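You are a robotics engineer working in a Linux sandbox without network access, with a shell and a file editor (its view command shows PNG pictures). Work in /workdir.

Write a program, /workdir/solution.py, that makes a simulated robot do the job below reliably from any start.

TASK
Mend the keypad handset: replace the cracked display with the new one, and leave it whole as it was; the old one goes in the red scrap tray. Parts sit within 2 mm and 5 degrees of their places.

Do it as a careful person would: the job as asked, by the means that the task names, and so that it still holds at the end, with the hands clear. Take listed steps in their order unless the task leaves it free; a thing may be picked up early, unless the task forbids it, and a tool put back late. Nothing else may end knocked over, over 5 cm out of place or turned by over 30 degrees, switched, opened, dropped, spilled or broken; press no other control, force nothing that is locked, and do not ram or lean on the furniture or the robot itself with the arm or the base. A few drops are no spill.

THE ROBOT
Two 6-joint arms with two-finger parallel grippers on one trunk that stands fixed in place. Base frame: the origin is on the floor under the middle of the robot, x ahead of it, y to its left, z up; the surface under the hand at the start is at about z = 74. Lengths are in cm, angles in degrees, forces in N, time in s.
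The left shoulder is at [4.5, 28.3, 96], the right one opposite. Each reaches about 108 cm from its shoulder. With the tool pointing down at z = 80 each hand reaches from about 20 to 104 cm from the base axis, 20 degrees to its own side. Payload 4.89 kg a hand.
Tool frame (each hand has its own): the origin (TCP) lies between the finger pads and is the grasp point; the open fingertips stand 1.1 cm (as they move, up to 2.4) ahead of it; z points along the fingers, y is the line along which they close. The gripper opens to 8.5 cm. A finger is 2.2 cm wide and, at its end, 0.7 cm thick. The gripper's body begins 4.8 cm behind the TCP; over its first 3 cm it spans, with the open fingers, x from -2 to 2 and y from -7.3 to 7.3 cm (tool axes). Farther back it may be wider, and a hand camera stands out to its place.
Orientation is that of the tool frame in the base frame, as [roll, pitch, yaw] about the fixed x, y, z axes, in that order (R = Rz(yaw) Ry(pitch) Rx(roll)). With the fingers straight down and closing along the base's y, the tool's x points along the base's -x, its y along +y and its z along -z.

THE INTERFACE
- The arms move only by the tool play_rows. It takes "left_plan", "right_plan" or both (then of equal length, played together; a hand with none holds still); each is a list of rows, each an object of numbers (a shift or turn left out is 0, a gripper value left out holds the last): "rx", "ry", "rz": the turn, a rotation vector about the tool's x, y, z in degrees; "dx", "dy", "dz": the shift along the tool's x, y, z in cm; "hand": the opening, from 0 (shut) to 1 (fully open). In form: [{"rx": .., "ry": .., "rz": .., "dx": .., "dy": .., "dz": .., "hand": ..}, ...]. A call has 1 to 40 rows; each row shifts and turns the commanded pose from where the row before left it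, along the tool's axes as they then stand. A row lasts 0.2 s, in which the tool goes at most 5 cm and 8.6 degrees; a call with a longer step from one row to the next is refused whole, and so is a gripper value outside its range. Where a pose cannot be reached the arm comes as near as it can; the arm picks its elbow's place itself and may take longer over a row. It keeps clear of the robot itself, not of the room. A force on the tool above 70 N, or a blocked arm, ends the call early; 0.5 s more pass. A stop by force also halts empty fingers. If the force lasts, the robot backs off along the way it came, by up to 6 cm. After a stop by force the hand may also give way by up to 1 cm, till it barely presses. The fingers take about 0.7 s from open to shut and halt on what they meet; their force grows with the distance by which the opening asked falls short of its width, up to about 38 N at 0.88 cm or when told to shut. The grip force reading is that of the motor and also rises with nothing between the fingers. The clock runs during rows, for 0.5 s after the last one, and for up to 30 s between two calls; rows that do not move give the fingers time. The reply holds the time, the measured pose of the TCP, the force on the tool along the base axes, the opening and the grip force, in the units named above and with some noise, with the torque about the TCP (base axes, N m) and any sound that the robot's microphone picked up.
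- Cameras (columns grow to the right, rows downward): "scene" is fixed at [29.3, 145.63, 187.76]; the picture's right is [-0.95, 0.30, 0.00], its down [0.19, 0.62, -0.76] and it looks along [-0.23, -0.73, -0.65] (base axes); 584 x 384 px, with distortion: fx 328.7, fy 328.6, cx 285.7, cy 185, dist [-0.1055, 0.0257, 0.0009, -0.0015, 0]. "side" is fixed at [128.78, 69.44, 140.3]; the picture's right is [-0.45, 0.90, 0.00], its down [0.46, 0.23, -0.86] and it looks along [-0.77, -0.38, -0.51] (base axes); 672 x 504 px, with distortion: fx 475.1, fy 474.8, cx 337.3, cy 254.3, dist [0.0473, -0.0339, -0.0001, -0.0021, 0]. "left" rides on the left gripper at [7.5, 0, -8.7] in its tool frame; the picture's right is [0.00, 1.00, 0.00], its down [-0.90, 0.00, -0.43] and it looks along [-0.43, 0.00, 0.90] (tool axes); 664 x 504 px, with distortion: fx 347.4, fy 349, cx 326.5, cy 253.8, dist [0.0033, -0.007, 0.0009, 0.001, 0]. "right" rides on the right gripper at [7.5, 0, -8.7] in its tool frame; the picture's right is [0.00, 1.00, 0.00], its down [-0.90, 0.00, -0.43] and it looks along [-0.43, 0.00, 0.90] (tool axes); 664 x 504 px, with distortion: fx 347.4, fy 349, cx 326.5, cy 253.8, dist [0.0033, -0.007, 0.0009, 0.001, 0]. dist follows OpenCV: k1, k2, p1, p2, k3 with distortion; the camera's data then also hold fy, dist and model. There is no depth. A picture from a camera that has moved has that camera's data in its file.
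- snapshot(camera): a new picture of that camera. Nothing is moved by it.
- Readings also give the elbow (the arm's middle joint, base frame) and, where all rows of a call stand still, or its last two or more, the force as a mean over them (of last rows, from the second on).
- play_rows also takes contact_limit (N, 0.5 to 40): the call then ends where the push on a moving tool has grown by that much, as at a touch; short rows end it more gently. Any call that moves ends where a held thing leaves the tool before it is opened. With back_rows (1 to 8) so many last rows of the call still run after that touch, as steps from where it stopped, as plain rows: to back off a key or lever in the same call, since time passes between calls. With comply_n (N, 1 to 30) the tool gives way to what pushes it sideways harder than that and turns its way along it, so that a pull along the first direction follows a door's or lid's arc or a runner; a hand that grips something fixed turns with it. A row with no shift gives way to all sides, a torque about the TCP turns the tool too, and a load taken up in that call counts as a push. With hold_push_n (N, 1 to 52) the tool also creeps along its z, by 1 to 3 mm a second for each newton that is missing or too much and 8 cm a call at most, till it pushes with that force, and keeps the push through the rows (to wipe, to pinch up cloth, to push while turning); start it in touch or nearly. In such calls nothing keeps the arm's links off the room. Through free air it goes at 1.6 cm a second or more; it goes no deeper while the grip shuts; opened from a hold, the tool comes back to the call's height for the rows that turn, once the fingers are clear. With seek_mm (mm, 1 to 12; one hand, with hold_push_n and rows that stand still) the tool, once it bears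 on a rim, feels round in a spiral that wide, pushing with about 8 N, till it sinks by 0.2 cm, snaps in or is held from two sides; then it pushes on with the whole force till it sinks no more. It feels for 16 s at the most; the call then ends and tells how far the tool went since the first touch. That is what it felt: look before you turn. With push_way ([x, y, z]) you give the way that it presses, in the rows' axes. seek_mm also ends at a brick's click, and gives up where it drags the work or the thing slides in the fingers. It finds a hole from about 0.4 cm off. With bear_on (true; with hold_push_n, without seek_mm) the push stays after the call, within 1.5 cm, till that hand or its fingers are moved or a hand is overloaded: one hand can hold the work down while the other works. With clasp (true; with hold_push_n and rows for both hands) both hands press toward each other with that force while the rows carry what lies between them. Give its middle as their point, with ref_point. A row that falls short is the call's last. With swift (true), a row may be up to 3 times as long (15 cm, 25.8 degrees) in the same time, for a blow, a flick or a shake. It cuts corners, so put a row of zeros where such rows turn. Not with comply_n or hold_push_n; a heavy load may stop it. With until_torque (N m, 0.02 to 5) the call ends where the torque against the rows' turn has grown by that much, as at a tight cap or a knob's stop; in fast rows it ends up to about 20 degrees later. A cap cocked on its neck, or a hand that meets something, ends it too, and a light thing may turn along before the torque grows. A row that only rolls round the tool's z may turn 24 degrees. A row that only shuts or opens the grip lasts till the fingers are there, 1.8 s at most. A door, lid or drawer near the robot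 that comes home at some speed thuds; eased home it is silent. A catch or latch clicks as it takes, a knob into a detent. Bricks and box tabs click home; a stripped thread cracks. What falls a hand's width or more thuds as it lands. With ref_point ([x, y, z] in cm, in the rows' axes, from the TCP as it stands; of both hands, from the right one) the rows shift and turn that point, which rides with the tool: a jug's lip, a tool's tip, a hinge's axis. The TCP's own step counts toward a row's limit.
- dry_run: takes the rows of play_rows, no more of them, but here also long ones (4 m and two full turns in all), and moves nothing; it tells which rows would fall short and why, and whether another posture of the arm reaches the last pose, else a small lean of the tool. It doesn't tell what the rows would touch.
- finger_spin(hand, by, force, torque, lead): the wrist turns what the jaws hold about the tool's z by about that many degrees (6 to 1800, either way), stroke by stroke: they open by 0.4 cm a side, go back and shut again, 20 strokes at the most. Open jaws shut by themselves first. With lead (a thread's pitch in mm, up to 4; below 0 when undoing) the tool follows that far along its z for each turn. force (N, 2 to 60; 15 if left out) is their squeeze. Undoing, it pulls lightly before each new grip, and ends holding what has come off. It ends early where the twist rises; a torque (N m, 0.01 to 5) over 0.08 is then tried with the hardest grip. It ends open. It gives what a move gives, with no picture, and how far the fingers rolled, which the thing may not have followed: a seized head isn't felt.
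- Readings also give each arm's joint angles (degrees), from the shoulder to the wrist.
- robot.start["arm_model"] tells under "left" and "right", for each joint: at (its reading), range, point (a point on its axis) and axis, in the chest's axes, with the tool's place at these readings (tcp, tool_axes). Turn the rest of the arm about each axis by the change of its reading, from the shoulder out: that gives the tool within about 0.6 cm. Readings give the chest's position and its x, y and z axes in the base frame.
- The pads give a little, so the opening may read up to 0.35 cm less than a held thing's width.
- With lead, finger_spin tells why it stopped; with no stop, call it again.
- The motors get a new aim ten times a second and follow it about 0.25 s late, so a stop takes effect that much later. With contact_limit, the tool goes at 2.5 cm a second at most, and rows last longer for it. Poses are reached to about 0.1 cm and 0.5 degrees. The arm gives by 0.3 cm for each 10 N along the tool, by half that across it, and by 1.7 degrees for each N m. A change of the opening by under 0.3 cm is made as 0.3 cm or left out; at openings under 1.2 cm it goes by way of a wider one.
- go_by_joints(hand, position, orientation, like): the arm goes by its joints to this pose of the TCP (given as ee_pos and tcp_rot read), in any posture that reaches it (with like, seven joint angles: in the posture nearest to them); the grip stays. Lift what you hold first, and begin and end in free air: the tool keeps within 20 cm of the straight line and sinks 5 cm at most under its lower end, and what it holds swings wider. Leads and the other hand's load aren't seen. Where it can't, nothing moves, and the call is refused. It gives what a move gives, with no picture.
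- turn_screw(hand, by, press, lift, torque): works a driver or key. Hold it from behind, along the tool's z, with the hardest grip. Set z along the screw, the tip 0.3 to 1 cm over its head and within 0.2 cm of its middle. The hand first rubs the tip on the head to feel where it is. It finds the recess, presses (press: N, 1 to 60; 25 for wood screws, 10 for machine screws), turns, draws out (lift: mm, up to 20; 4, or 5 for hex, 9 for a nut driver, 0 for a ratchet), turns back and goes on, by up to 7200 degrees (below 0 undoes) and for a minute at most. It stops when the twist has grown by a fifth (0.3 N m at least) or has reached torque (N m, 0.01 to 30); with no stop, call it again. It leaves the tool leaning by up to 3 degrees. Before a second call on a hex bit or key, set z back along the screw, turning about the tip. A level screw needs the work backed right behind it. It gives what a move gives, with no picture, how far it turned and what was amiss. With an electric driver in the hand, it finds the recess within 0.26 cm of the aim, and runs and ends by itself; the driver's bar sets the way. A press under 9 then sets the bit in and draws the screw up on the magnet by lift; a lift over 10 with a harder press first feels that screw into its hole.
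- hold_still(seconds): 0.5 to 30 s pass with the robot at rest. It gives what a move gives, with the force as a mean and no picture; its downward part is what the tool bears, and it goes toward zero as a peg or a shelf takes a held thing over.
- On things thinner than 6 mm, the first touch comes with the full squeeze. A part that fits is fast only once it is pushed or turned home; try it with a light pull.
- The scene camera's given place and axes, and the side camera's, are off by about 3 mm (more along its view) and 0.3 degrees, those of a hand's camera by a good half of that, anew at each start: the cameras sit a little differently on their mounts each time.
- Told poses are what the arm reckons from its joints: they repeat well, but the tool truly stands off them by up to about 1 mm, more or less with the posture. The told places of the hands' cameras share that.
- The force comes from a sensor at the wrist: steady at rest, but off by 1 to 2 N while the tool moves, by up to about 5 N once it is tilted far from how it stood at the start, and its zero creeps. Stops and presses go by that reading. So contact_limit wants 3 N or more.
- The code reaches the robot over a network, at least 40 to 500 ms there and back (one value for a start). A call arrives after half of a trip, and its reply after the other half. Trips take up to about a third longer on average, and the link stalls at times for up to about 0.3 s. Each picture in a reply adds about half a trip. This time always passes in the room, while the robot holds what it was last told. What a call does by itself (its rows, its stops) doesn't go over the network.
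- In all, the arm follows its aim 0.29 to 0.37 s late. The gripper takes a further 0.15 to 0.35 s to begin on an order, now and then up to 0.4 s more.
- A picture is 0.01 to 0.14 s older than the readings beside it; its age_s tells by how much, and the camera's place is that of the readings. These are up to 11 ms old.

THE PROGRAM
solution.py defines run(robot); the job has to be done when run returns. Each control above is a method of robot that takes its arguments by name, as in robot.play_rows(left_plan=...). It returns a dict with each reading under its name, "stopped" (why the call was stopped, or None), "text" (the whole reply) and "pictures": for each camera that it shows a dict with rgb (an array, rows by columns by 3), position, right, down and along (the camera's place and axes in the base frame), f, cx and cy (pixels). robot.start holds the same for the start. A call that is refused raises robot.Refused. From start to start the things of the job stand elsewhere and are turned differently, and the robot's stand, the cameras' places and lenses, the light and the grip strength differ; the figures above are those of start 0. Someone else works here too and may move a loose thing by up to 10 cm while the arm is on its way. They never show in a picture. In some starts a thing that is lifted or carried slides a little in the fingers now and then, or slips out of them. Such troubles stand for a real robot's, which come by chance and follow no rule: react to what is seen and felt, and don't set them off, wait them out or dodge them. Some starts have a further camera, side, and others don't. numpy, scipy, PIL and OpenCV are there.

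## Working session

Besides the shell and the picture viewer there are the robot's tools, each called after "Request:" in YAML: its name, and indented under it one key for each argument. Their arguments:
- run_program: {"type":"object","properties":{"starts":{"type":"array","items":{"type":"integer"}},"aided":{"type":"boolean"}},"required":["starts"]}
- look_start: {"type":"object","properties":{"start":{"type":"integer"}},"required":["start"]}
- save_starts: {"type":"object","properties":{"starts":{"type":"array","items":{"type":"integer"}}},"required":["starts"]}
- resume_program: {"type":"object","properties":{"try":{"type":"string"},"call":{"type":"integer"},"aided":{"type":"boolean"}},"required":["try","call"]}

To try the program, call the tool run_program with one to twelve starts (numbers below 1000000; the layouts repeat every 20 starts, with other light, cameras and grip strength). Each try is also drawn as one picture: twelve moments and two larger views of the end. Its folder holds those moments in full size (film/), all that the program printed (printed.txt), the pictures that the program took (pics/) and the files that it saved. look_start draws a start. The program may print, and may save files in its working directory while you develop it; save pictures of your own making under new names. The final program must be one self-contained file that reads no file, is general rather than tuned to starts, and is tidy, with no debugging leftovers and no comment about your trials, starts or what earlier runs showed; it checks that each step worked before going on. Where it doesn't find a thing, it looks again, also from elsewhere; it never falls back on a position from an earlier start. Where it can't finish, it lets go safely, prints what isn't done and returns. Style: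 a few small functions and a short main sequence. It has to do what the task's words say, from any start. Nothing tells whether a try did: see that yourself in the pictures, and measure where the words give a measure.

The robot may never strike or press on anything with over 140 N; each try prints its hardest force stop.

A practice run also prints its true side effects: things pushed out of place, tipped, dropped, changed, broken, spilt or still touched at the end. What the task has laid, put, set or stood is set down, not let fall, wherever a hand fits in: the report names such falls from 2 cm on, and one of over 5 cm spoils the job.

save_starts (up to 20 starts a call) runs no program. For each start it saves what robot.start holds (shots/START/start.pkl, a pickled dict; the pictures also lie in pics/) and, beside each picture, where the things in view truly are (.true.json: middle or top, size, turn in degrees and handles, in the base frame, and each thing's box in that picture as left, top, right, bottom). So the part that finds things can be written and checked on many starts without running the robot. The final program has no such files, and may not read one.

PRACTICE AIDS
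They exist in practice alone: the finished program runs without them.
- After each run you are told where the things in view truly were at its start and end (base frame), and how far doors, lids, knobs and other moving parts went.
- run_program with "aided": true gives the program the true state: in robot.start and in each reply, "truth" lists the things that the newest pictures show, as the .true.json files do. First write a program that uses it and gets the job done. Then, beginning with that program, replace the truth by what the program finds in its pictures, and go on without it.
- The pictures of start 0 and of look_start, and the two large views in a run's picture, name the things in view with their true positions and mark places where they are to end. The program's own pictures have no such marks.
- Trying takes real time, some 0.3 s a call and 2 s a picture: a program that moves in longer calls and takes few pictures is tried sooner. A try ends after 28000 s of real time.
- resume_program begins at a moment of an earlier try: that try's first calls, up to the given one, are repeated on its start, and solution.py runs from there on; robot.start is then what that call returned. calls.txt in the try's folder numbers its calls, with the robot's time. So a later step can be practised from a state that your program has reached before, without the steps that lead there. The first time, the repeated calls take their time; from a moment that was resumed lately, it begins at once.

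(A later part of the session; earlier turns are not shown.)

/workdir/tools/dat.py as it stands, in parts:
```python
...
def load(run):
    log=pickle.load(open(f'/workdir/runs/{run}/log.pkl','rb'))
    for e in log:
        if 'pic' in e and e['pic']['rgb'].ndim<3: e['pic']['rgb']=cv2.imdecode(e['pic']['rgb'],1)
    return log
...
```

View /workdir/out/a.png

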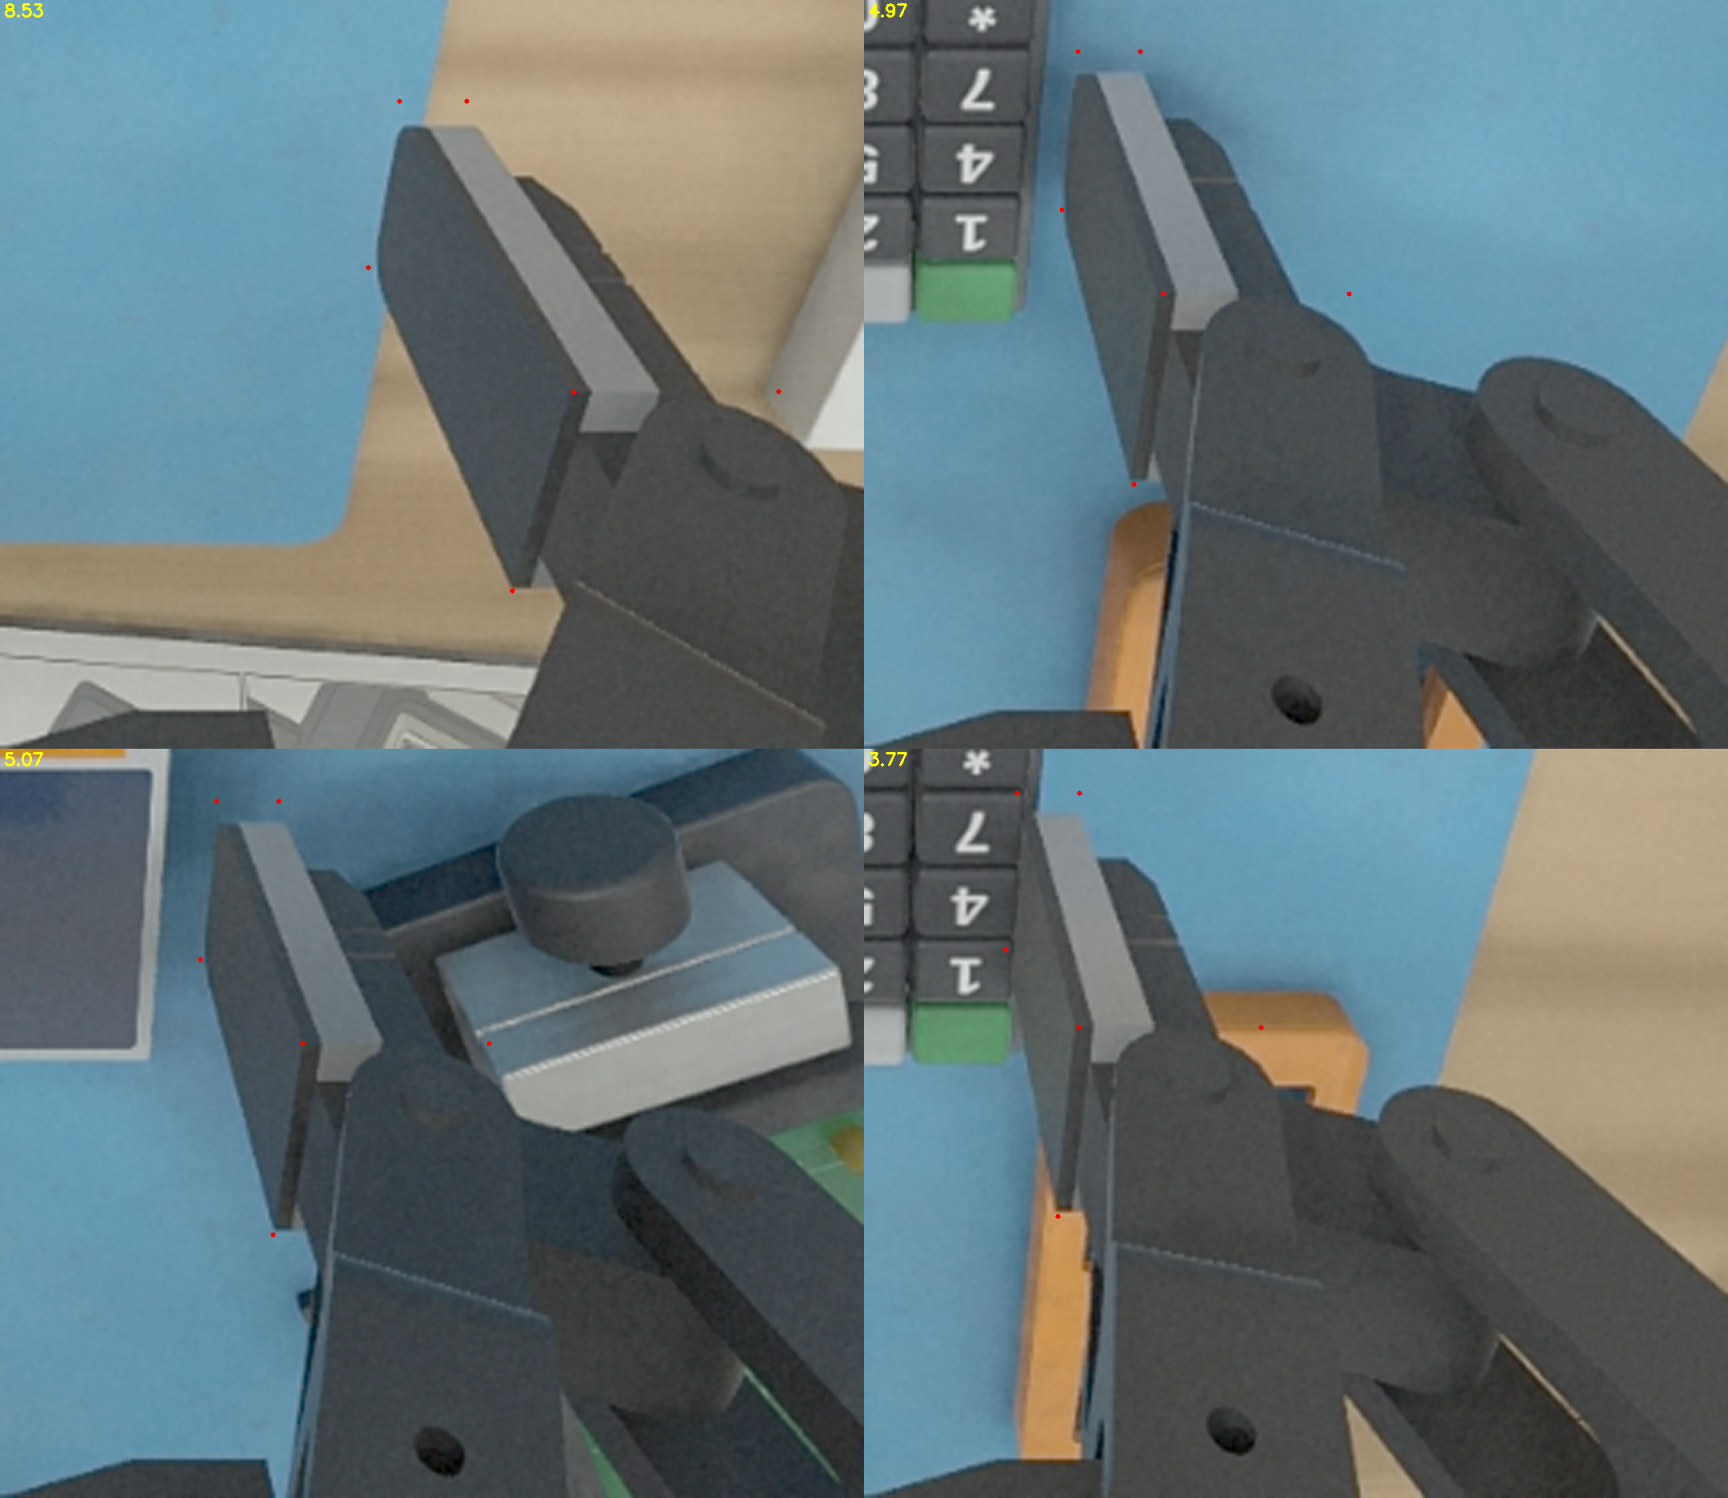

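```bash
mkdir -p /workdir/src; cd /workdir; cat > src/a_geom.py <<'E'
"""Replaces the cracked display of the keypad handset.

The left hand does the work, guided by its own camera. Poses are 4x4 matrices in
centimetres. A part's frame has its origin in the middle of its underside, x from
the keypad towards the display and z up.
"""
from dataclasses import dataclass, field

import cv2
import numpy as np
from scipy.ndimage import map_coordinates
from scipy.spatial.transform import Rotation


# ------------------------------------------------------------------ poses

def pose(x=0.0, y=0.0, z=0.0, roll=0.0, pitch=0.0, yaw=0.0):
    T = np.eye(4)
    T[:3, :3] = Rotation.from_euler("xyz", [roll, pitch, yaw], degrees=True).as_matrix()
    T[:3, 3] = x, y, z
    return T


def nudge(steps):
    """Pose(s) from a shift and a rotation vector in degrees."""
    steps = np.asarray(steps, float)
    T = np.tile(np.eye(4), steps.shape[:-1] + (1, 1))
    T[..., :3, :3] = Rotation.from_rotvec(steps[..., 3:], degrees=True).as_matrix()
    T[..., :3, 3] = steps[..., :3]
    return T


def offset(A, B):
    """The shift and rotation vector that lead from A to B, in the axes of A."""
    D = np.linalg.inv(A) @ B
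    return np.r_[D[:3, 3], Rotation.from_matrix(D[:3, :3]).as_rotvec(degrees=True)]


def near(A, B, cm, degrees):
    d = offset(A, B)
    return np.linalg.norm(d[:3]) <= cm and np.linalg.norm(d[3:]) <= degrees


def placed(T, points):
    return points @ np.swapaxes(T[..., :3, :3], -1, -2) + T[..., None, :3, 3]


def raised(T, cm):
    return pose(z=cm) @ T


def yaw_of(T):
    return np.degrees(np.arctan2(T[1, 0], T[0, 0]))


def tilt_of(T):
    return np.degrees(np.arccos(np.clip(T[2, 2], -1, 1)))


def level(T):
    return pose(*T[:3, 3], yaw=yaw_of(T))


def grid(xs, ys, zs):
    return np.stack(np.meshgrid(xs, ys, zs, indexing="ij"), -1).reshape(-1, 3).astype(float)


def spaced(low, high, step):
    return np.linspace(low, high, int(np.ceil(abs(high - low) / step)) + 1)

E
cat > src/b_models.py <<'E'

# ------------------------------------------------------------------ what things look like

LIGHT, DARK = (0.33, 0.33, 0.33), (-0.33, -0.33, -0.33)
ORANGE, RED, GREEN, NOT_BLUE = (0.7, 0, -0.7), (1, -0.5, -0.5), (-0.5, 1, -0.5), (0, 0, -1)


def edge(a, b, colour, wall=0.0, step=0.25):
    """Samples of an edge with `colour` on its left and a wall of this height under it."""
    a, b = np.array(a, float), np.array(b, float)
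    length = np.linalg.norm(b - a)
    return [[*(a + (b - a) * s / length), *((b - a) / length), *colour, wall]
            for s in spaced(0, length, step)]


def outline(x0, x1, y0, y1, z, colour, wall=0.0, corner=0.15, hole=False, step=0.25):
    c = corner
    sides = [((x0 + c, y0, z), (x1 - c, y0, z)), ((x1, y0 + c, z), (x1, y1 - c, z)),
             ((x1 - c, y1, z), (x0 + c, y1, z)), ((x0, y1 - c, z), (x0, y0 + c, z))]
    return [s for a, b in sides for s in edge(*((b, a) if hole else (a, b)), colour, wall, step)]


def fingertip(opening):
    """How far the fingertips stand ahead of the TCP."""
    return 1.0 + 0.96 * (np.sqrt(5.715 ** 2 - (opening / 2 - 0.49) ** 2) - 4.3)


@dataclass(eq=False)
class Shape:
    size: tuple
    edges: list
    marks: list = field(default_factory=list)


COVER = Shape((13.2, 5.6, 1.2),
              outline(-6.6, 6.6, -2.8, 2.8, 1.2, ORANGE, 1.2, corner=1.0, step=0.4)
              + outline(-5.42, -0.38, -1.95, 1.95, 1.2, ORANGE, 0.3, hole=True, step=0.4)
              + outline(1.05, 5.28, -1.67, 1.67, 1.2, ORANGE, hole=True, step=0.4))
FRAME = Shape((12.1, 4.9, 0.9),
              outline(-6.05, 6.05, -2.45, 2.45, 0.7, LIGHT, 0.7, corner=0.4, step=0.4)
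              + outline(1.2, 5.3, -1.63, 1.63, 0.7, LIGHT, 0.2, hole=True, step=0.3))
KEYS = Shape((5.4, 4.2, 0.7),
             outline(1.55, 2.45, -1.86, -0.68, 0.7, RED, step=0.15)
             + outline(1.55, 2.45, -0.59, 0.59, 0.7, LIGHT, step=0.15)
             + outline(1.55, 2.45, 0.68, 1.86, 0.7, GREEN, step=0.15),
             grid([-1.93, -0.93, 0.07, 1.07], [-1.27, 0, 1.27], [0.7]))
DISPLAY = Shape((4.8, 3.8, 0.5),
                outline(-1.69, 2.22, -1.72, 1.72, 0.5, DARK, step=0.2)
                + outline(-2.34, -1.83, -1.42, 1.42, 0.5, ORANGE, corner=0.12, step=0.15))
TIP = fingertip(8.5)
PADS = Shape((2.2, 9.9, 3.8),
             edge((-1.1, 4.25, TIP - 0.8), (-1.1, 4.25, TIP - 3.5), NOT_BLUE, step=0.1)
             + edge((0.5, 4.25, TIP), (-0.5, 4.25, TIP), NOT_BLUE, step=0.05)
             + edge((0.85, 4.85, TIP - 0.13), (0.85, 4.4, TIP - 0.13), NOT_BLUE, step=0.05)
             + edge((-1.1, -4.25, TIP - 3.5), (-1.1, -4.25, TIP - 0.8), NOT_BLUE, step=0.1)
             + edge((-0.5, -4.25, TIP), (0.5, -4.25, TIP), NOT_BLUE, step=0.05)
             + edge((0.85, -4.4, TIP - 0.13), (0.85, -4.85, TIP - 0.13), NOT_BLUE, step=0.05))

E
cat > src/c_vision.py <<'E'

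# ------------------------------------------------------------------ seeing

MAT_COLOUR = np.array([58.0, 117.0, 150.0])


def ramp(value, zero, one):
    return np.clip((value - zero) / (one - zero), 0, 1)


def hand_blocks(opening):
    """The hand as convex blocks, each given by its corners in the tool frame."""
    w, tip = opening / 2, fingertip(opening)
    blocks = [np.r_[grid([-1.1, 1.1], [w, w + 0.7], [tip, tip - 3.8])],
              np.r_[grid([-0.7, 0.7], [w + 0.7, w + 1.3], [tip - 0.9]), grid([-0.7, 0.7], [w + 0.7, w + 1.6], [tip - 3.8])],
              np.r_[grid([-1.5, 1.5], [w + 0.5, w + 3.6], [tip - 3.8]), grid([-2, 2], [0.6, max(w + 3.3, 5.8)], [-4.8])]]
    return blocks + [b * [1, -1, 1] for b in blocks] + [grid([-2, 2], [-6, 6], [-4.8, -6])]


class View:
    """A picture of the hand camera, balanced on the colour of the work mat."""

    def __init__(self, picture, camera, tool, opening):
        self.lens, self.camera, self.tool = picture, camera, tool
        rgb = picture["rgb"].astype(np.float32)
        some = rgb[::4, ::4].reshape(-1, 3)
        mat = some[(some[:, 2] > 1.5 * some[:, 0]) & (some[:, 1] > 1.2 * some[:, 0]) & (some[:, 2] > 50)]
        self.rgb = rgb * (MAT_COLOUR / np.median(mat, 0)).astype(np.float32) if len(mat) > 200 else rgb
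        self.open = np.ones(rgb.shape[:2], np.uint8)
        for block in hand_blocks(opening) if opening else []:
            hull = cv2.convexHull(self.pixels(placed(tool, block)).round().astype(np.int32))
            cv2.fillConvexPoly(self.open, hull, 0)
        self.open = cv2.erode(self.open, np.ones((5, 5), np.uint8), borderValue=0)

    def pixels(self, points):
        p = (points - self.camera[:3, 3]) @ self.camera[:3, :3]
        depth = np.maximum(p[..., 2], 0.5)
        x, y = np.clip(p[..., 0] / depth, -2, 2), np.clip(p[..., 1] / depth, -2, 2)
        k1, k2, p1, p2, k3 = self.lens.get("dist", np.zeros(5))
        r2 = x * x + y * y
        gain = 1 + r2 * (k1 + r2 * (k2 + r2 * k3))
        u = x * gain + 2 * p1 * x * y + p2 * (r2 + 2 * x * x)
        v = y * gain + 2 * p2 * x * y + p1 * (r2 + 2 * y * y)
        return np.stack([self.lens["f"] * u + self.lens["cx"],
                         self.lens.get("fy", self.lens["f"]) * v + self.lens["cy"]], -1)

    def colours(self, uv):
        return np.stack([map_coordinates(self.rgb[..., c], [uv[..., 1], uv[..., 0]], order=1, mode="nearest")
                         for c in range(3)], -1)

    def index(self, uv):
        rows, columns = self.open.shape
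        return np.clip(uv[..., 1] + 0.5, 0, rows - 1).astype(int), np.clip(uv[..., 0] + 0.5, 0, columns - 1).astype(int)

    def shows(self, uv):
        return self.open[self.index(uv)] > 0


def match_edges(view, shape, T, reach):
    """For each visible edge sample: its point, the way out, where the edge is seen, and how clearly."""
    edges = np.array(shape.edges)
    points, along, colour = edges[:, :3], edges[:, 3:6], edges[:, 6:9]
    eye = np.linalg.solve(T, view.camera[:, 3])[:3]
    facing = np.sum(np.cross(along, [0, 0, 1]) * (eye - points), 1) > 0
    points[:, 2] -= edges[:, 9] * facing
    uv = view.pixels(placed(T, points))
    way = view.pixels(placed(T, points + 0.01 * along)) - uv
    out = np.c_[-way[:, 1], way[:, 0]] / (np.linalg.norm(way, axis=1, keepdims=True) + 1e-9)
    s = np.arange(-reach - 1, reach + 1.1, 0.5)
    profile = np.einsum("nsc,nc->ns", view.colours(uv[:, None] + s[:, None] * out[:, None]), colour)
    fall = (profile[:, :-4] + profile[:, 1:-3] - profile[:, 3:-1] - profile[:, 4:]) / 2
    s = s[2:-2]
    best = np.clip(np.argmax(fall * (1 - 0.4 * (s / reach) ** 2), 1), 1, len(s) - 2)
    a, b, c = (fall[np.arange(len(fall)), best + k] for k in (-1, 0, 1))
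    at = s[best] + 0.5 * np.clip(0.5 * (a - c) / np.minimum(a - 2 * b + c, -1e-6), -2, 2)
    keep = view.shows(uv)
    return points[keep], out[keep], (uv + at[:, None] * out)[keep], ramp(b, 6, 20)[keep]


def match_marks(view, shape, T):
    """The same for small light marks, each of which gives two rows."""
    marks, around = np.reshape(shape.marks, (-1, 3)), grid(spaced(-0.4, 0.4, 0.05), spaced(-0.45, 0.45, 0.05), [0])
    light = view.colours(view.pixels(placed(T, marks[:, None] + around))).mean(-1)
    weight = np.maximum(light - np.median(light, 1, keepdims=True) - 8, 1e-6)
    uv = view.pixels(placed(T, marks + weight @ around / weight.sum(1, keepdims=True)))
    keep = view.shows(uv)
    rows = marks[keep], uv[keep], 4 * ramp(weight.mean(1), 2, 6)[keep]
    points, uv, strength = (np.repeat(r, 2, 0) for r in rows)
    return points, np.tile(np.eye(2), (keep.sum(), 1)), uv, strength


FREE = (1.0, 1.0, 1.0, 10.0, 10.0, 10.0)


def fit(view, shape, start, spread=FREE, reach=6):
    """Draws the pose onto the edges in the picture. Returns it with the share of edges that agree."""
    T, step, spread = start, 1e-3, np.array(spread)
    for span in [reach, reach, (reach + 2) / 2, (reach + 2) / 2, 2, 2, 2]:
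        found = zip(match_edges(view, shape, T, span), match_marks(view, shape, T))
        points, out, seen, strength = (np.concatenate(pair) for pair in found)
        for scale in (span / 2, span / 4, span / 6):
            uv = view.pixels(placed(T @ nudge(np.r_[np.zeros((1, 6)), step * np.eye(6)]), points))
            miss = np.sum((seen - uv[0]) * out, 1)
            J = np.sum((uv[1:] - uv[0]) * out, 2).T / step
            weight = strength / (1 + (miss / scale) ** 2) ** 2
            T = T @ nudge(np.linalg.solve((J.T * weight) @ J + np.diag(spread ** -2.0),
                                          (J.T * weight) @ miss + offset(T, start) / spread ** 2))
    fit.last = points, out, seen, strength, miss
    whole = max(len(points), 0.6 * len(shape.edges))
    return T, np.sum(np.minimum(strength, 1) * (np.abs(miss) < 0.8)) / whole

E
cat > tools/ev.py <<'E'
import sys; sys.path.insert(0,'/workdir/tools')
from dat import load
import glob
exec(''.join(open(f).read() for f in sorted(glob.glob('/workdir/src/[abc]_*.py'))))
np.set_printoptions(precision=2,suppress=True,linewidth=170)
def cam_of(pic):
    C=np.eye(4); A=np.array([pic['right'],pic['down'],pic['along']]).T; U,_,V=np.linalg.svd(A); C[:3,:3]=U@V; C[:3,3]=pic['position']; return C
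def tool_of(e):
    T=np.eye(4); T[:3,:3]=e['R']; T[:3,3]=e['p']; return T
def view_of(e,shift=(0,0,0),mask=True):
    C=cam_of(e['pic']); T=tool_of(e); C[:3,3]+=T[:3,:3]@shift
    return View(e['pic'],C,T,e['open'] if mask else 0)
def true_pose(t): return pose(*t['centre'][:2],t['foot_top_z'][0],yaw=t['yaw']+90)
SH={'front cover':COVER,'inner frame':FRAME,'key mat':KEYS,'cracked display':DISPLAY,'new display':DISPLAY}
def draw(view,shape,T,S=3,pad=25,full=False):
    points,out,seen,strength=match_edges(view,shape,T,2)
    uv=view.pixels(placed(T,points)); 
    if not len(uv): return np.zeros((50,50,3),np.uint8)
    lo=np.maximum(uv.min(0).astype(int)-pad,0); hi=uv.max(0).astype(int)+pad
    if len(shape.marks): 
        m=view.pixels(placed(T,shape.marks)); lo=np.maximum(np.minimum(lo,m.min(0).astype(int)-pad),0); hi=np.maximum(hi,m.max(0).astype(int)+pad)
    if full: lo=np.array([0,0]); hi=np.array([664,504])
    im=np.clip(view.rgb,0,255); im=im*(0.75+0.25*view.open[...,None])+(1-view.open[...,None])*np.array([30,0,30])
    im=cv2.resize(im[lo[1]:hi[1],lo[0]:hi[0],::-1].astype(np.uint8),None,fx=S,fy=S,interpolation=cv2.INTER_CUBIC)
    for a,b,s in zip(uv,seen,strength):
        ok=s>.5 and np.linalg.norm(a-b)<.8
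        cv2.circle(im,tuple(((a-lo+.5)*S*16-8).astype(int)),16,(0,255,0) if ok else (0,0,255),-1,cv2.LINE_AA,4)
    if len(shape.marks):
        for a in m: cv2.circle(im,tuple(((a-lo+.5)*S*16-8).astype(int)),24,(255,0,255),-1,cv2.LINE_AA,4)
    return im
def sheet(ims,name,width=1800):
    rows=[[]]
    for im in ims:
        if sum(i.shape[1] for i in rows[-1])+im.shape[1]>width and rows[-1]: rows.append([])
        rows[-1].append(im[:,:width])
    out=[]
    for r in rows:
        h=max(i.shape[0] for i in r); x=np.hstack([np.pad(i,((0,h-i.shape[0]),(0,0),(0,0))) for i in r]); out.append(np.pad(x,((0,0),(0,width-x.shape[1]),(0,0))))
    cv2.imwrite(name,np.vstack(out))
RUNS=['008_start1','008_start2','008_start3','008_start7']
E
cat > tools/t1.py <<'E'
exec(open('/workdir/tools/ev.py').read())
ims=[]
for r in RUNS:
    log=load(r)
    for i in range(3):
        e=log[i]; v=view_of(e,mask=False)
        T,q=fit(v,PADS,v.tool,(.5,.5,.5,.001,.001,.001),reach=8)
        print(r,i,e['open'],offset(v.tool,T)[:3].round(3),round(q,2),'mount',offset(v.tool,v.camera)[:3])
    ims.append(draw(v,PADS,T,2))
ims.append(draw(view_of(log[2]),PADS,T,1,full=True))
for i in (9,10,4): ims.append(draw(view_of(log[i]),KEYS,true_pose(log[i]['truth']['key mat']),1,full=True))
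sheet(ims,'out/a.png',2000)
E
python tools/t1.py
```

```text
008_start1 0 8.53 [-0.01  0.02  0.  ] 0.83 mount [ 7.53  0.   -8.73]
008_start1 1 8.53 [-0.08  0.02  0.03] 0.84 mount [ 7.46 -0.03 -8.72]
008_start1 2 8.53 [-0.06  0.05  0.01] 0.84 mount [ 7.49  0.   -8.74]
008_start2 0 8.51 [ 0.2   0.13 -0.09] 0.71 mount [ 7.51  0.04 -8.76]
008_start2 1 8.51 [ 0.22  0.13 -0.09] 0.65 mount [ 7.55 -0.   -8.74]
008_start2 2 8.51 [ 0.2   0.15 -0.04] 0.84 mount [ 7.53  0.03 -8.69]
008_start3 0 8.53 [-0.01 -0.12 -0.21] 0.84 mount [ 7.48  0.   -8.73]
008_start3 1 8.53 [ 0.01 -0.11 -0.22] 0.84 mount [ 7.49  0.   -8.75]
008_start3 2 8.53 [-0.   -0.09 -0.17] 0.85 mount [ 7.47  0.   -8.71]
008_start7 0 8.53 [-0.05 -0.06 -0.14] 0.5 mount [ 7.49  0.   -8.71]
008_start7 1 8.53 [ 0.22 -0.14  0.08] 0.68 mount [ 7.54  0.02 -8.75]
008_start7 2 8.53 [ 0.25 -0.13  0.09] 0.84 mount [ 7.57  0.01 -8.75]
```

View /workdir/out/a.png

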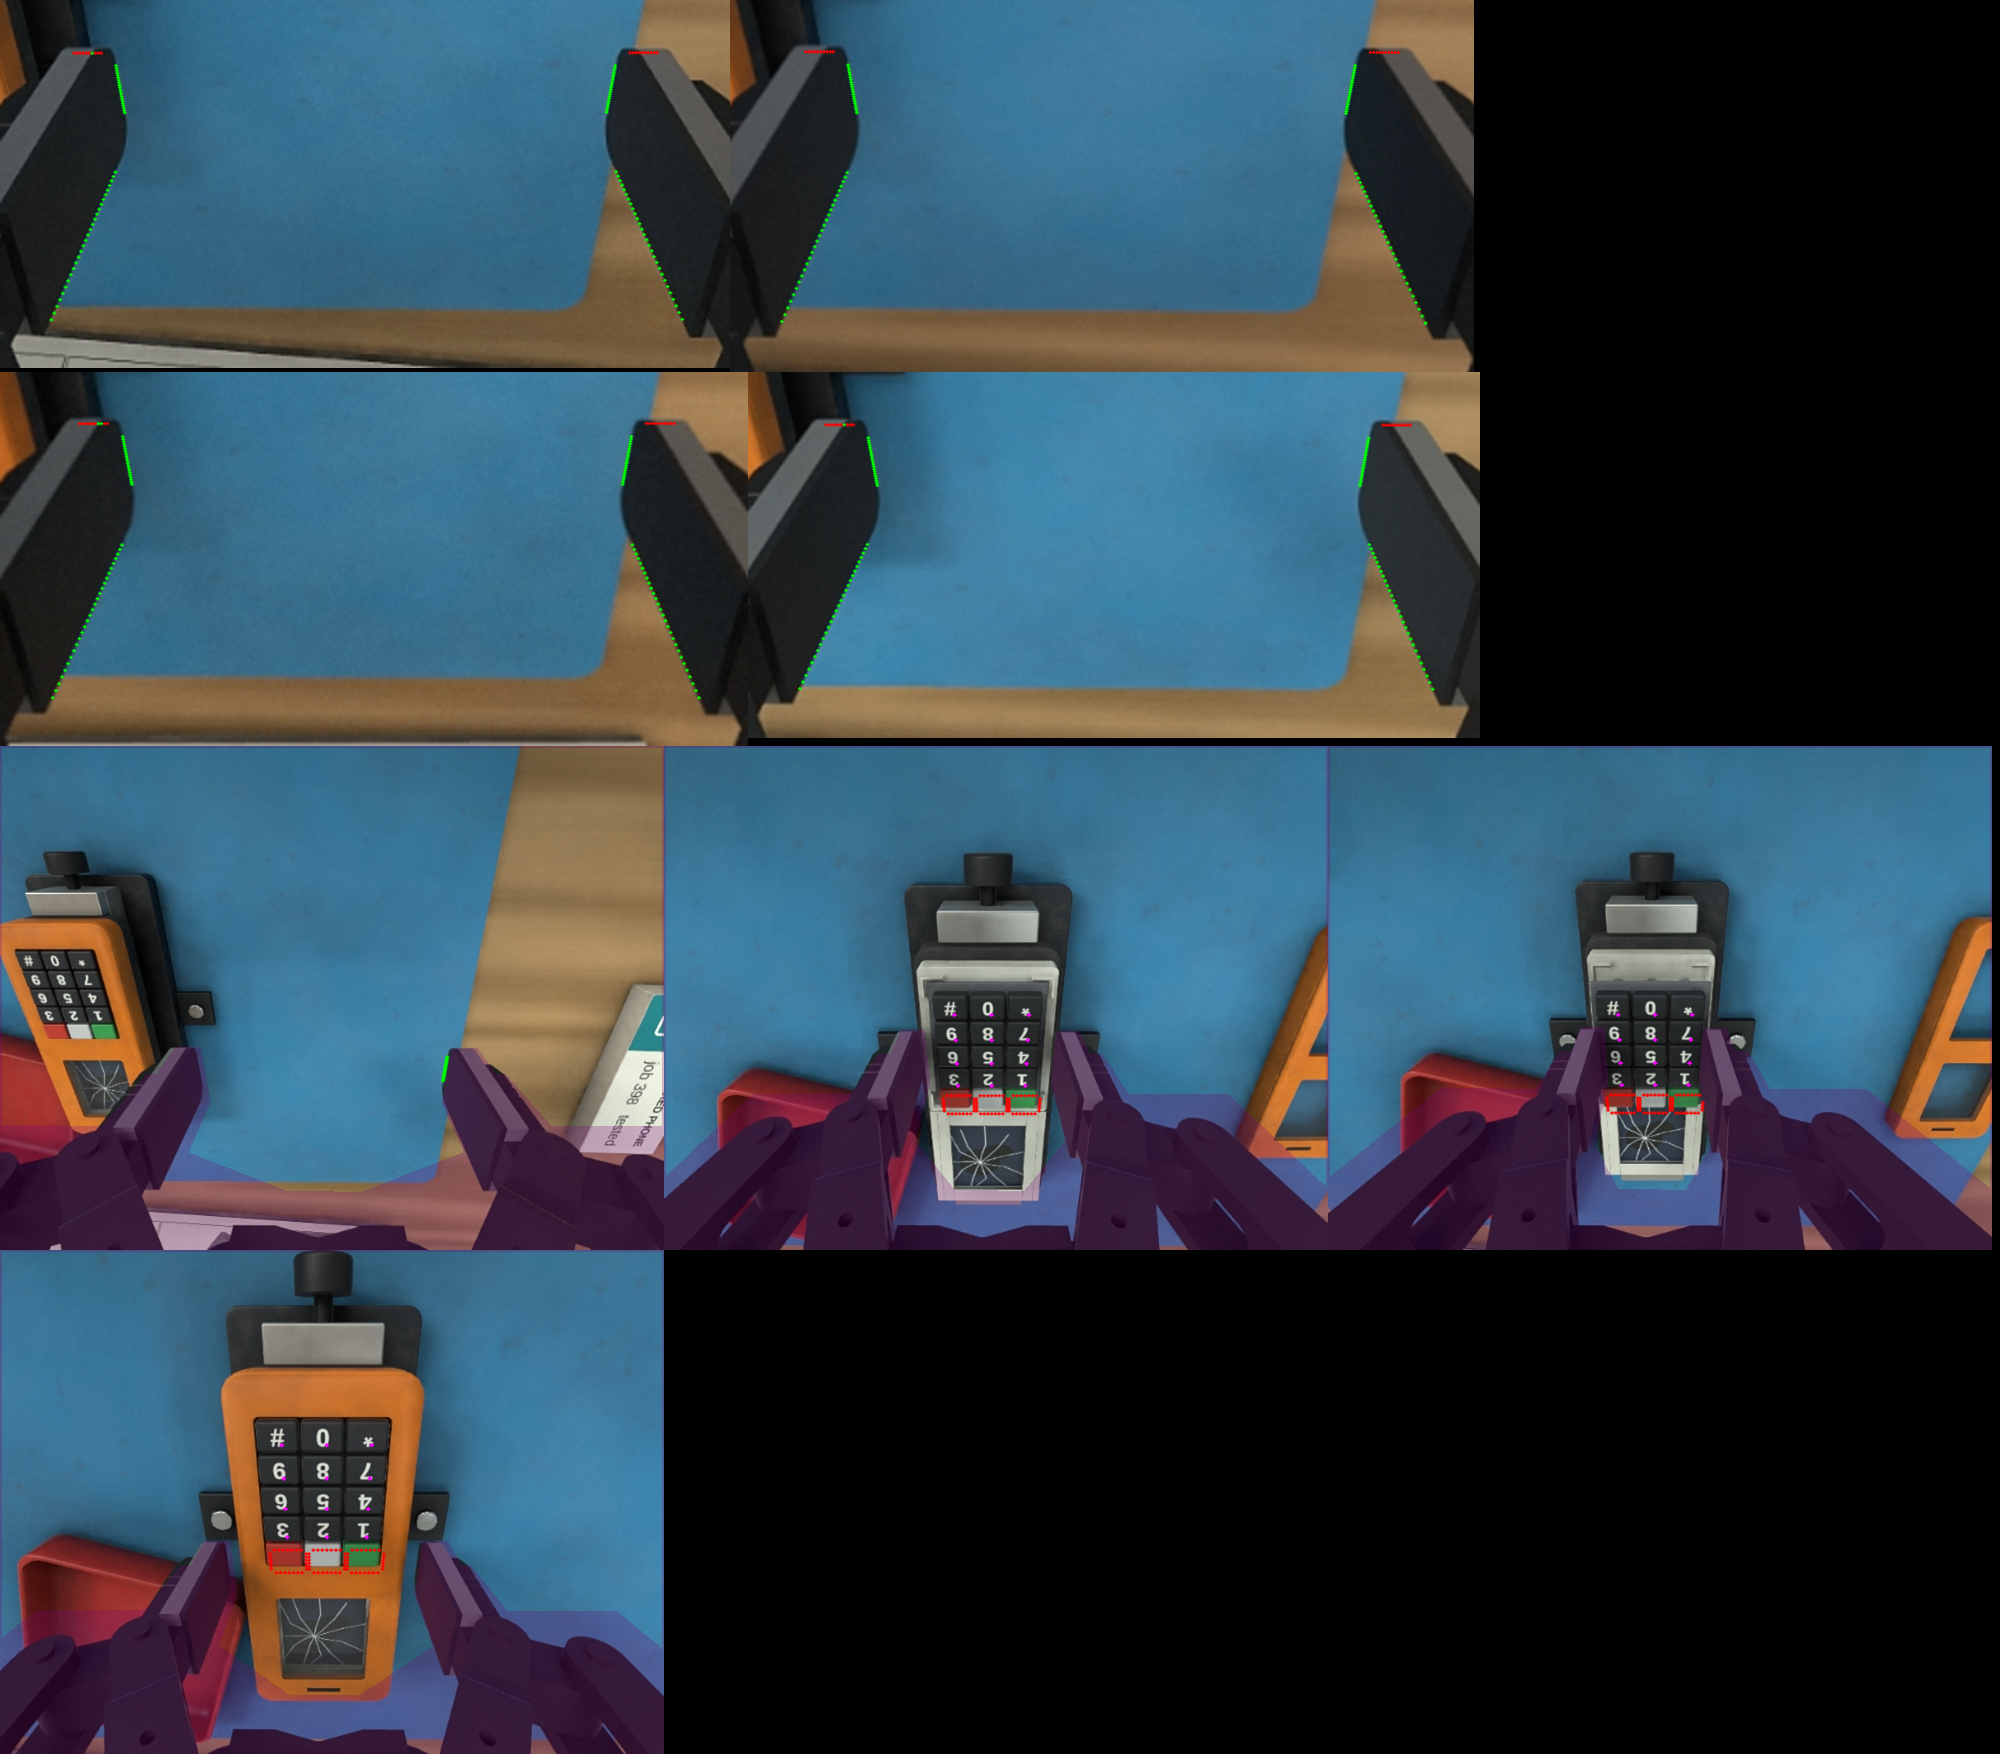

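```bash
cd /workdir; cat > tools/t2.py <<'E'
exec(open('/workdir/tools/ev.py').read())
log=load('008_start1'); e=log[34]; v=view_of(e)
def back(u,vv,x):
    d=np.array([(u-326.5)/347.4,(vv-253.8)/349,1]); M=np.linalg.inv(v.tool)@v.camera; d=M[:3,:3]@d; o=M[:3,3]
    return o+d*(x-o[0])/d[0]
print('tip',fingertip(4.97))
for n,(a,b),x in [('kn top',(1262,298),1.95),('kn in',(1205,330),1.95),('kn out',(1368,365),1.95),('kn in2',(1172,745),1.95),('kn out2',(1430,745),1.95),('of top',(1530,357),1.35),('of in',(1478,390),1.35),('of out',(1728,490),1.35),('of out0',(1600,380),1.35),('fb',(1375,368),0.75),('fb2',(1480,390),0.75),('rib',(1190,120),.75),('rib2',(1225,150),.75),('rib3',(1298,300),.75),('palm',(995,712),-2),('palm2',(1130,712),-2)]:
    print(n,back(330+(a-864)/3.2,270+b/3.2,x))
E
python tools/t2.py
```

```text
tip 2.0132638446203095
kn top [ 1.95  2.83 -2.78]
kn in [ 1.95  2.35 -3.08]
kn out [ 1.95  3.32 -3.38]
kn in2 [ 1.95  1.45 -5.66]
kn out2 [ 1.95  2.65 -5.66]
of top [ 1.35  4.89 -2.73]
of in [ 1.35  4.36 -3.03]
of out [ 1.35  5.54 -3.83]
of out0 [ 1.35  5.27 -2.94]
fb [ 0.75  4.09 -2.25]
fb2 [ 0.75  4.8  -2.47]
rib [0.75 3.57 1.15]
rib2 [0.75 3.78 0.62]
rib3 [ 0.75  3.75 -1.51]
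palm [-2.    1.14 -3.22]
palm2 [-2.    2.24 -3.23]
```

```bash
cd /workdir; python - <<'E'
import re
s=open('src/c_vision.py').read()
a=s.index('def hand_blocks'); b=s.index('class View')
s=s[:a]+'''def hand_blocks(opening):
    """The hand as blocks (pad, rib, two links and palm), each given by its corners in the tool frame."""
    w, tip = opening / 2, fingertip(opening)
    finger = [grid([-1.1, 1.1], [w, w + 0.7], [tip, tip - 3.8]),
              grid([-0.75, 0.75], [w + 0.7, w + 1.3], [tip - 0.9, tip - 4.3]),
              np.r_[grid([-1.35, 1.35], [w + 0.5, w + 2.9], [tip - 4.6]), grid([-1.35, 1.35], [w + 0.5, w + 3.3], [-6])],
              np.r_[grid([-2, 2], [w - 0.1, w + 0.9], [tip - 4.8]), grid([-2, 2], [0.45 * w + 0.25, 4], [-6])]]
    return finger + [block * [1, -1, 1] for block in finger] + [grid([-2, 2], [-4, 4], [-5.5, -6])]


'''+s[b:]
open('src/c_vision.py','w').write(s)
s=open('src/b_models.py').read()
s=s.replace('TIP - 0.13','TIP - 0.08').replace('(0.85,','(0.87,')
open('src/b_models.py','w').write(s)
E
cat > tools/t3.py <<'E'
exec(open('/workdir/tools/ev.py').read())
import collections
ims=[]; res=collections.defaultdict(list); errs=collections.defaultdict(list)
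for r in RUNS:
    log=load(r); v=view_of(log[2],mask=False)
    T,q=fit(v,PADS,v.tool,(.5,.5,.5,.001,.001,.001),reach=8); sh=-offset(v.tool,T)[:3]
    M=np.linalg.inv(T)@v.camera   # true mount
    M0=np.mean([ (np.linalg.inv(tool_of(e))@cam_of(e['pic']))[:3,3] for e in log],0); sh=M[:3,3]-M0
    print(r,sh,q, np.std([ (np.linalg.inv(tool_of(e))@cam_of(e['pic']))[:3,3] for e in log],0).round(3))
    for i,e in enumerate(log):
        kind,_,n=e['tag'].partition(' ')
        if n in SH and n in e['truth'] and kind in('hover','around','held','carried','put') and e['truth'][n]['tilt']==0:
            v=view_of(e,sh); T0=true_pose(e['truth'][n]); T,q=fit(v,SH[n],T0)
            errs[n[-7:],kind].append(np.r_[offset(T0,T),q])
            if r==RUNS[0] and kind in('around','held') and i<26: ims.append(draw(v,SH[n],T,2))
for k in sorted(errs): a=np.array(errs[k]); print(k,len(a),'\n    med',np.median(a,0),'sd',a.std(0),'minq',a[:,6].min().round(2))
for i in (2,5,10): ims.append(draw(view_of(log[i],sh),COVER,true_pose(log[i]['truth']['front cover']),1,full=True))
sheet(ims,'out/a.png',2000)
E
python tools/t3.py
```

```text
008_start1 [ 0.07 -0.04 -0.02] 0.917419232698676 [0.02 0.02 0.02]
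008_start2 [-0.2  -0.13  0.09] 0.9153338771755413 [0.02 0.02 0.03]
008_start3 [-0.01  0.09  0.2 ] 0.9027191882560675 [0.02 0.02 0.02]
008_start7 [-0.21  0.12 -0.09] 0.909170224649277 [0.03 0.02 0.02]
('display', 'around') 8 
    med [ 0.02 -0.02  0.01 -0.14  0.05 -0.04  1.  ] sd [0.03 0.03 0.03 0.15 0.12 0.2  0.  ] minq 1.0
('display', 'carried') 7 
    med [ 0.02 -0.    0.   -0.11  0.11 -0.02  1.  ] sd [0.04 0.05 0.06 0.21 0.11 0.12 0.  ] minq 0.99
('display', 'held') 8 
    med [ 0.05  0.    0.   -0.15  0.02 -0.08  1.  ] sd [0.03 0.04 0.05 0.17 0.16 0.16 0.01] minq 0.99
('display', 'hover') 8 
    med [ 0.02 -0.02 -0.02 -0.16 -0.03 -0.1   1.  ] sd [0.04 0.03 0.06 0.31 0.3  0.27 0.  ] minq 1.0
('display', 'put') 8 
    med [ 0.04  0.02  0.   -0.03  0.18 -0.07  1.  ] sd [0.03 0.02 0.04 0.24 0.23 0.18 0.  ] minq 1.0
('key mat', 'around') 9 
    med [-0.06  0.02  0.09 -0.35  0.92 -0.21  0.85] sd [0.03 0.03 0.02 0.15 0.17 0.13 0.04] minq 0.78
('key mat', 'carried') 8 
    med [-0.07  0.01  0.1  -0.34  0.74 -0.28  0.88] sd [0.01 0.01 0.04 0.13 0.08 0.2  0.03] minq 0.84
('key mat', 'held') 9 
    med [-0.06  0.    0.11 -0.47  0.8  -0.28  0.88] sd [0.02 0.04 0.02 0.14 0.12 0.22 0.03] minq 0.85
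('key mat', 'hover') 9 
    med [-0.07 -0.    0.13 -0.72  1.3  -0.25  0.98] sd [0.02 0.03 0.02 0.29 0.29 0.15 0.01] minq 0.95
('key mat', 'put') 7 
    med [-0.08 -0.02  0.13 -0.74  1.16 -0.29  0.98] sd [0.04 0.01 0.02 0.22 0.18 0.19 0.03] minq 0.9
('r frame', 'around') 9 
    med [ 0.04 -0.    0.06  0.06  0.13 -0.2   0.74] sd [0.03 0.04 0.02 0.08 0.2  0.18 0.04] minq 0.68
('r frame', 'carried') 6 
    med [ 0.04  0.    0.08 -0.09  0.09 -0.07  0.72] sd [0.04 0.03 0.03 0.12 0.04 0.12 0.02] minq 0.67
('r frame', 'held') 7 
    med [ 0.05 -0.04  0.08 -0.08  0.1  -0.03  0.69] sd [0.02 0.03 0.03 0.1  0.05 0.12 0.03] minq 0.63
('r frame', 'hover') 9 
    med [ 0.04  0.02  0.08  0.03  0.38 -0.17  0.92] sd [0.03 0.04 0.03 0.66 0.13 0.19 0.02] minq 0.87
('r frame', 'put') 8 
    med [ 0.04 -0.01  0.11 -0.1   0.33 -0.13  0.91] sd [0.04 0.06 0.02 0.32 0.32 0.19 0.01] minq 0.88
('t cover', 'around') 8 
    med [ 0.06 -0.02 -0.02  0.09  0.04 -0.17  0.75] sd [0.02 0.03 0.03 0.11 0.06 0.13 0.04] minq 0.71
('t cover', 'carried') 6 
    med [ 0.05 -0.03 -0.    0.11  0.07 -0.08  0.74] sd [0.03 0.05 0.03 0.07 0.27 0.14 0.03] minq 0.69
('t cover', 'held') 8 
    med [ 0.04 -0.01 -0.03  0.1   0.1  -0.17  0.77] sd [0.03 0.04 0.04 0.33 0.28 0.16 0.02] minq 0.72
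('t cover', 'hover') 8 
    med [ 0.06 -0.02 -0.    0.24  0.25 -0.16  0.85] sd [0.04 0.03 0.03 0.24 0.12 0.13 0.09] minq 0.74
('t cover', 'put') 7 
    med [ 0.04 -0.03  0.03  0.18  0.31 -0.2   0.95] sd [0.04 0.06 0.03 0.21 0.12 0.13 0.09] minq 0.73
```

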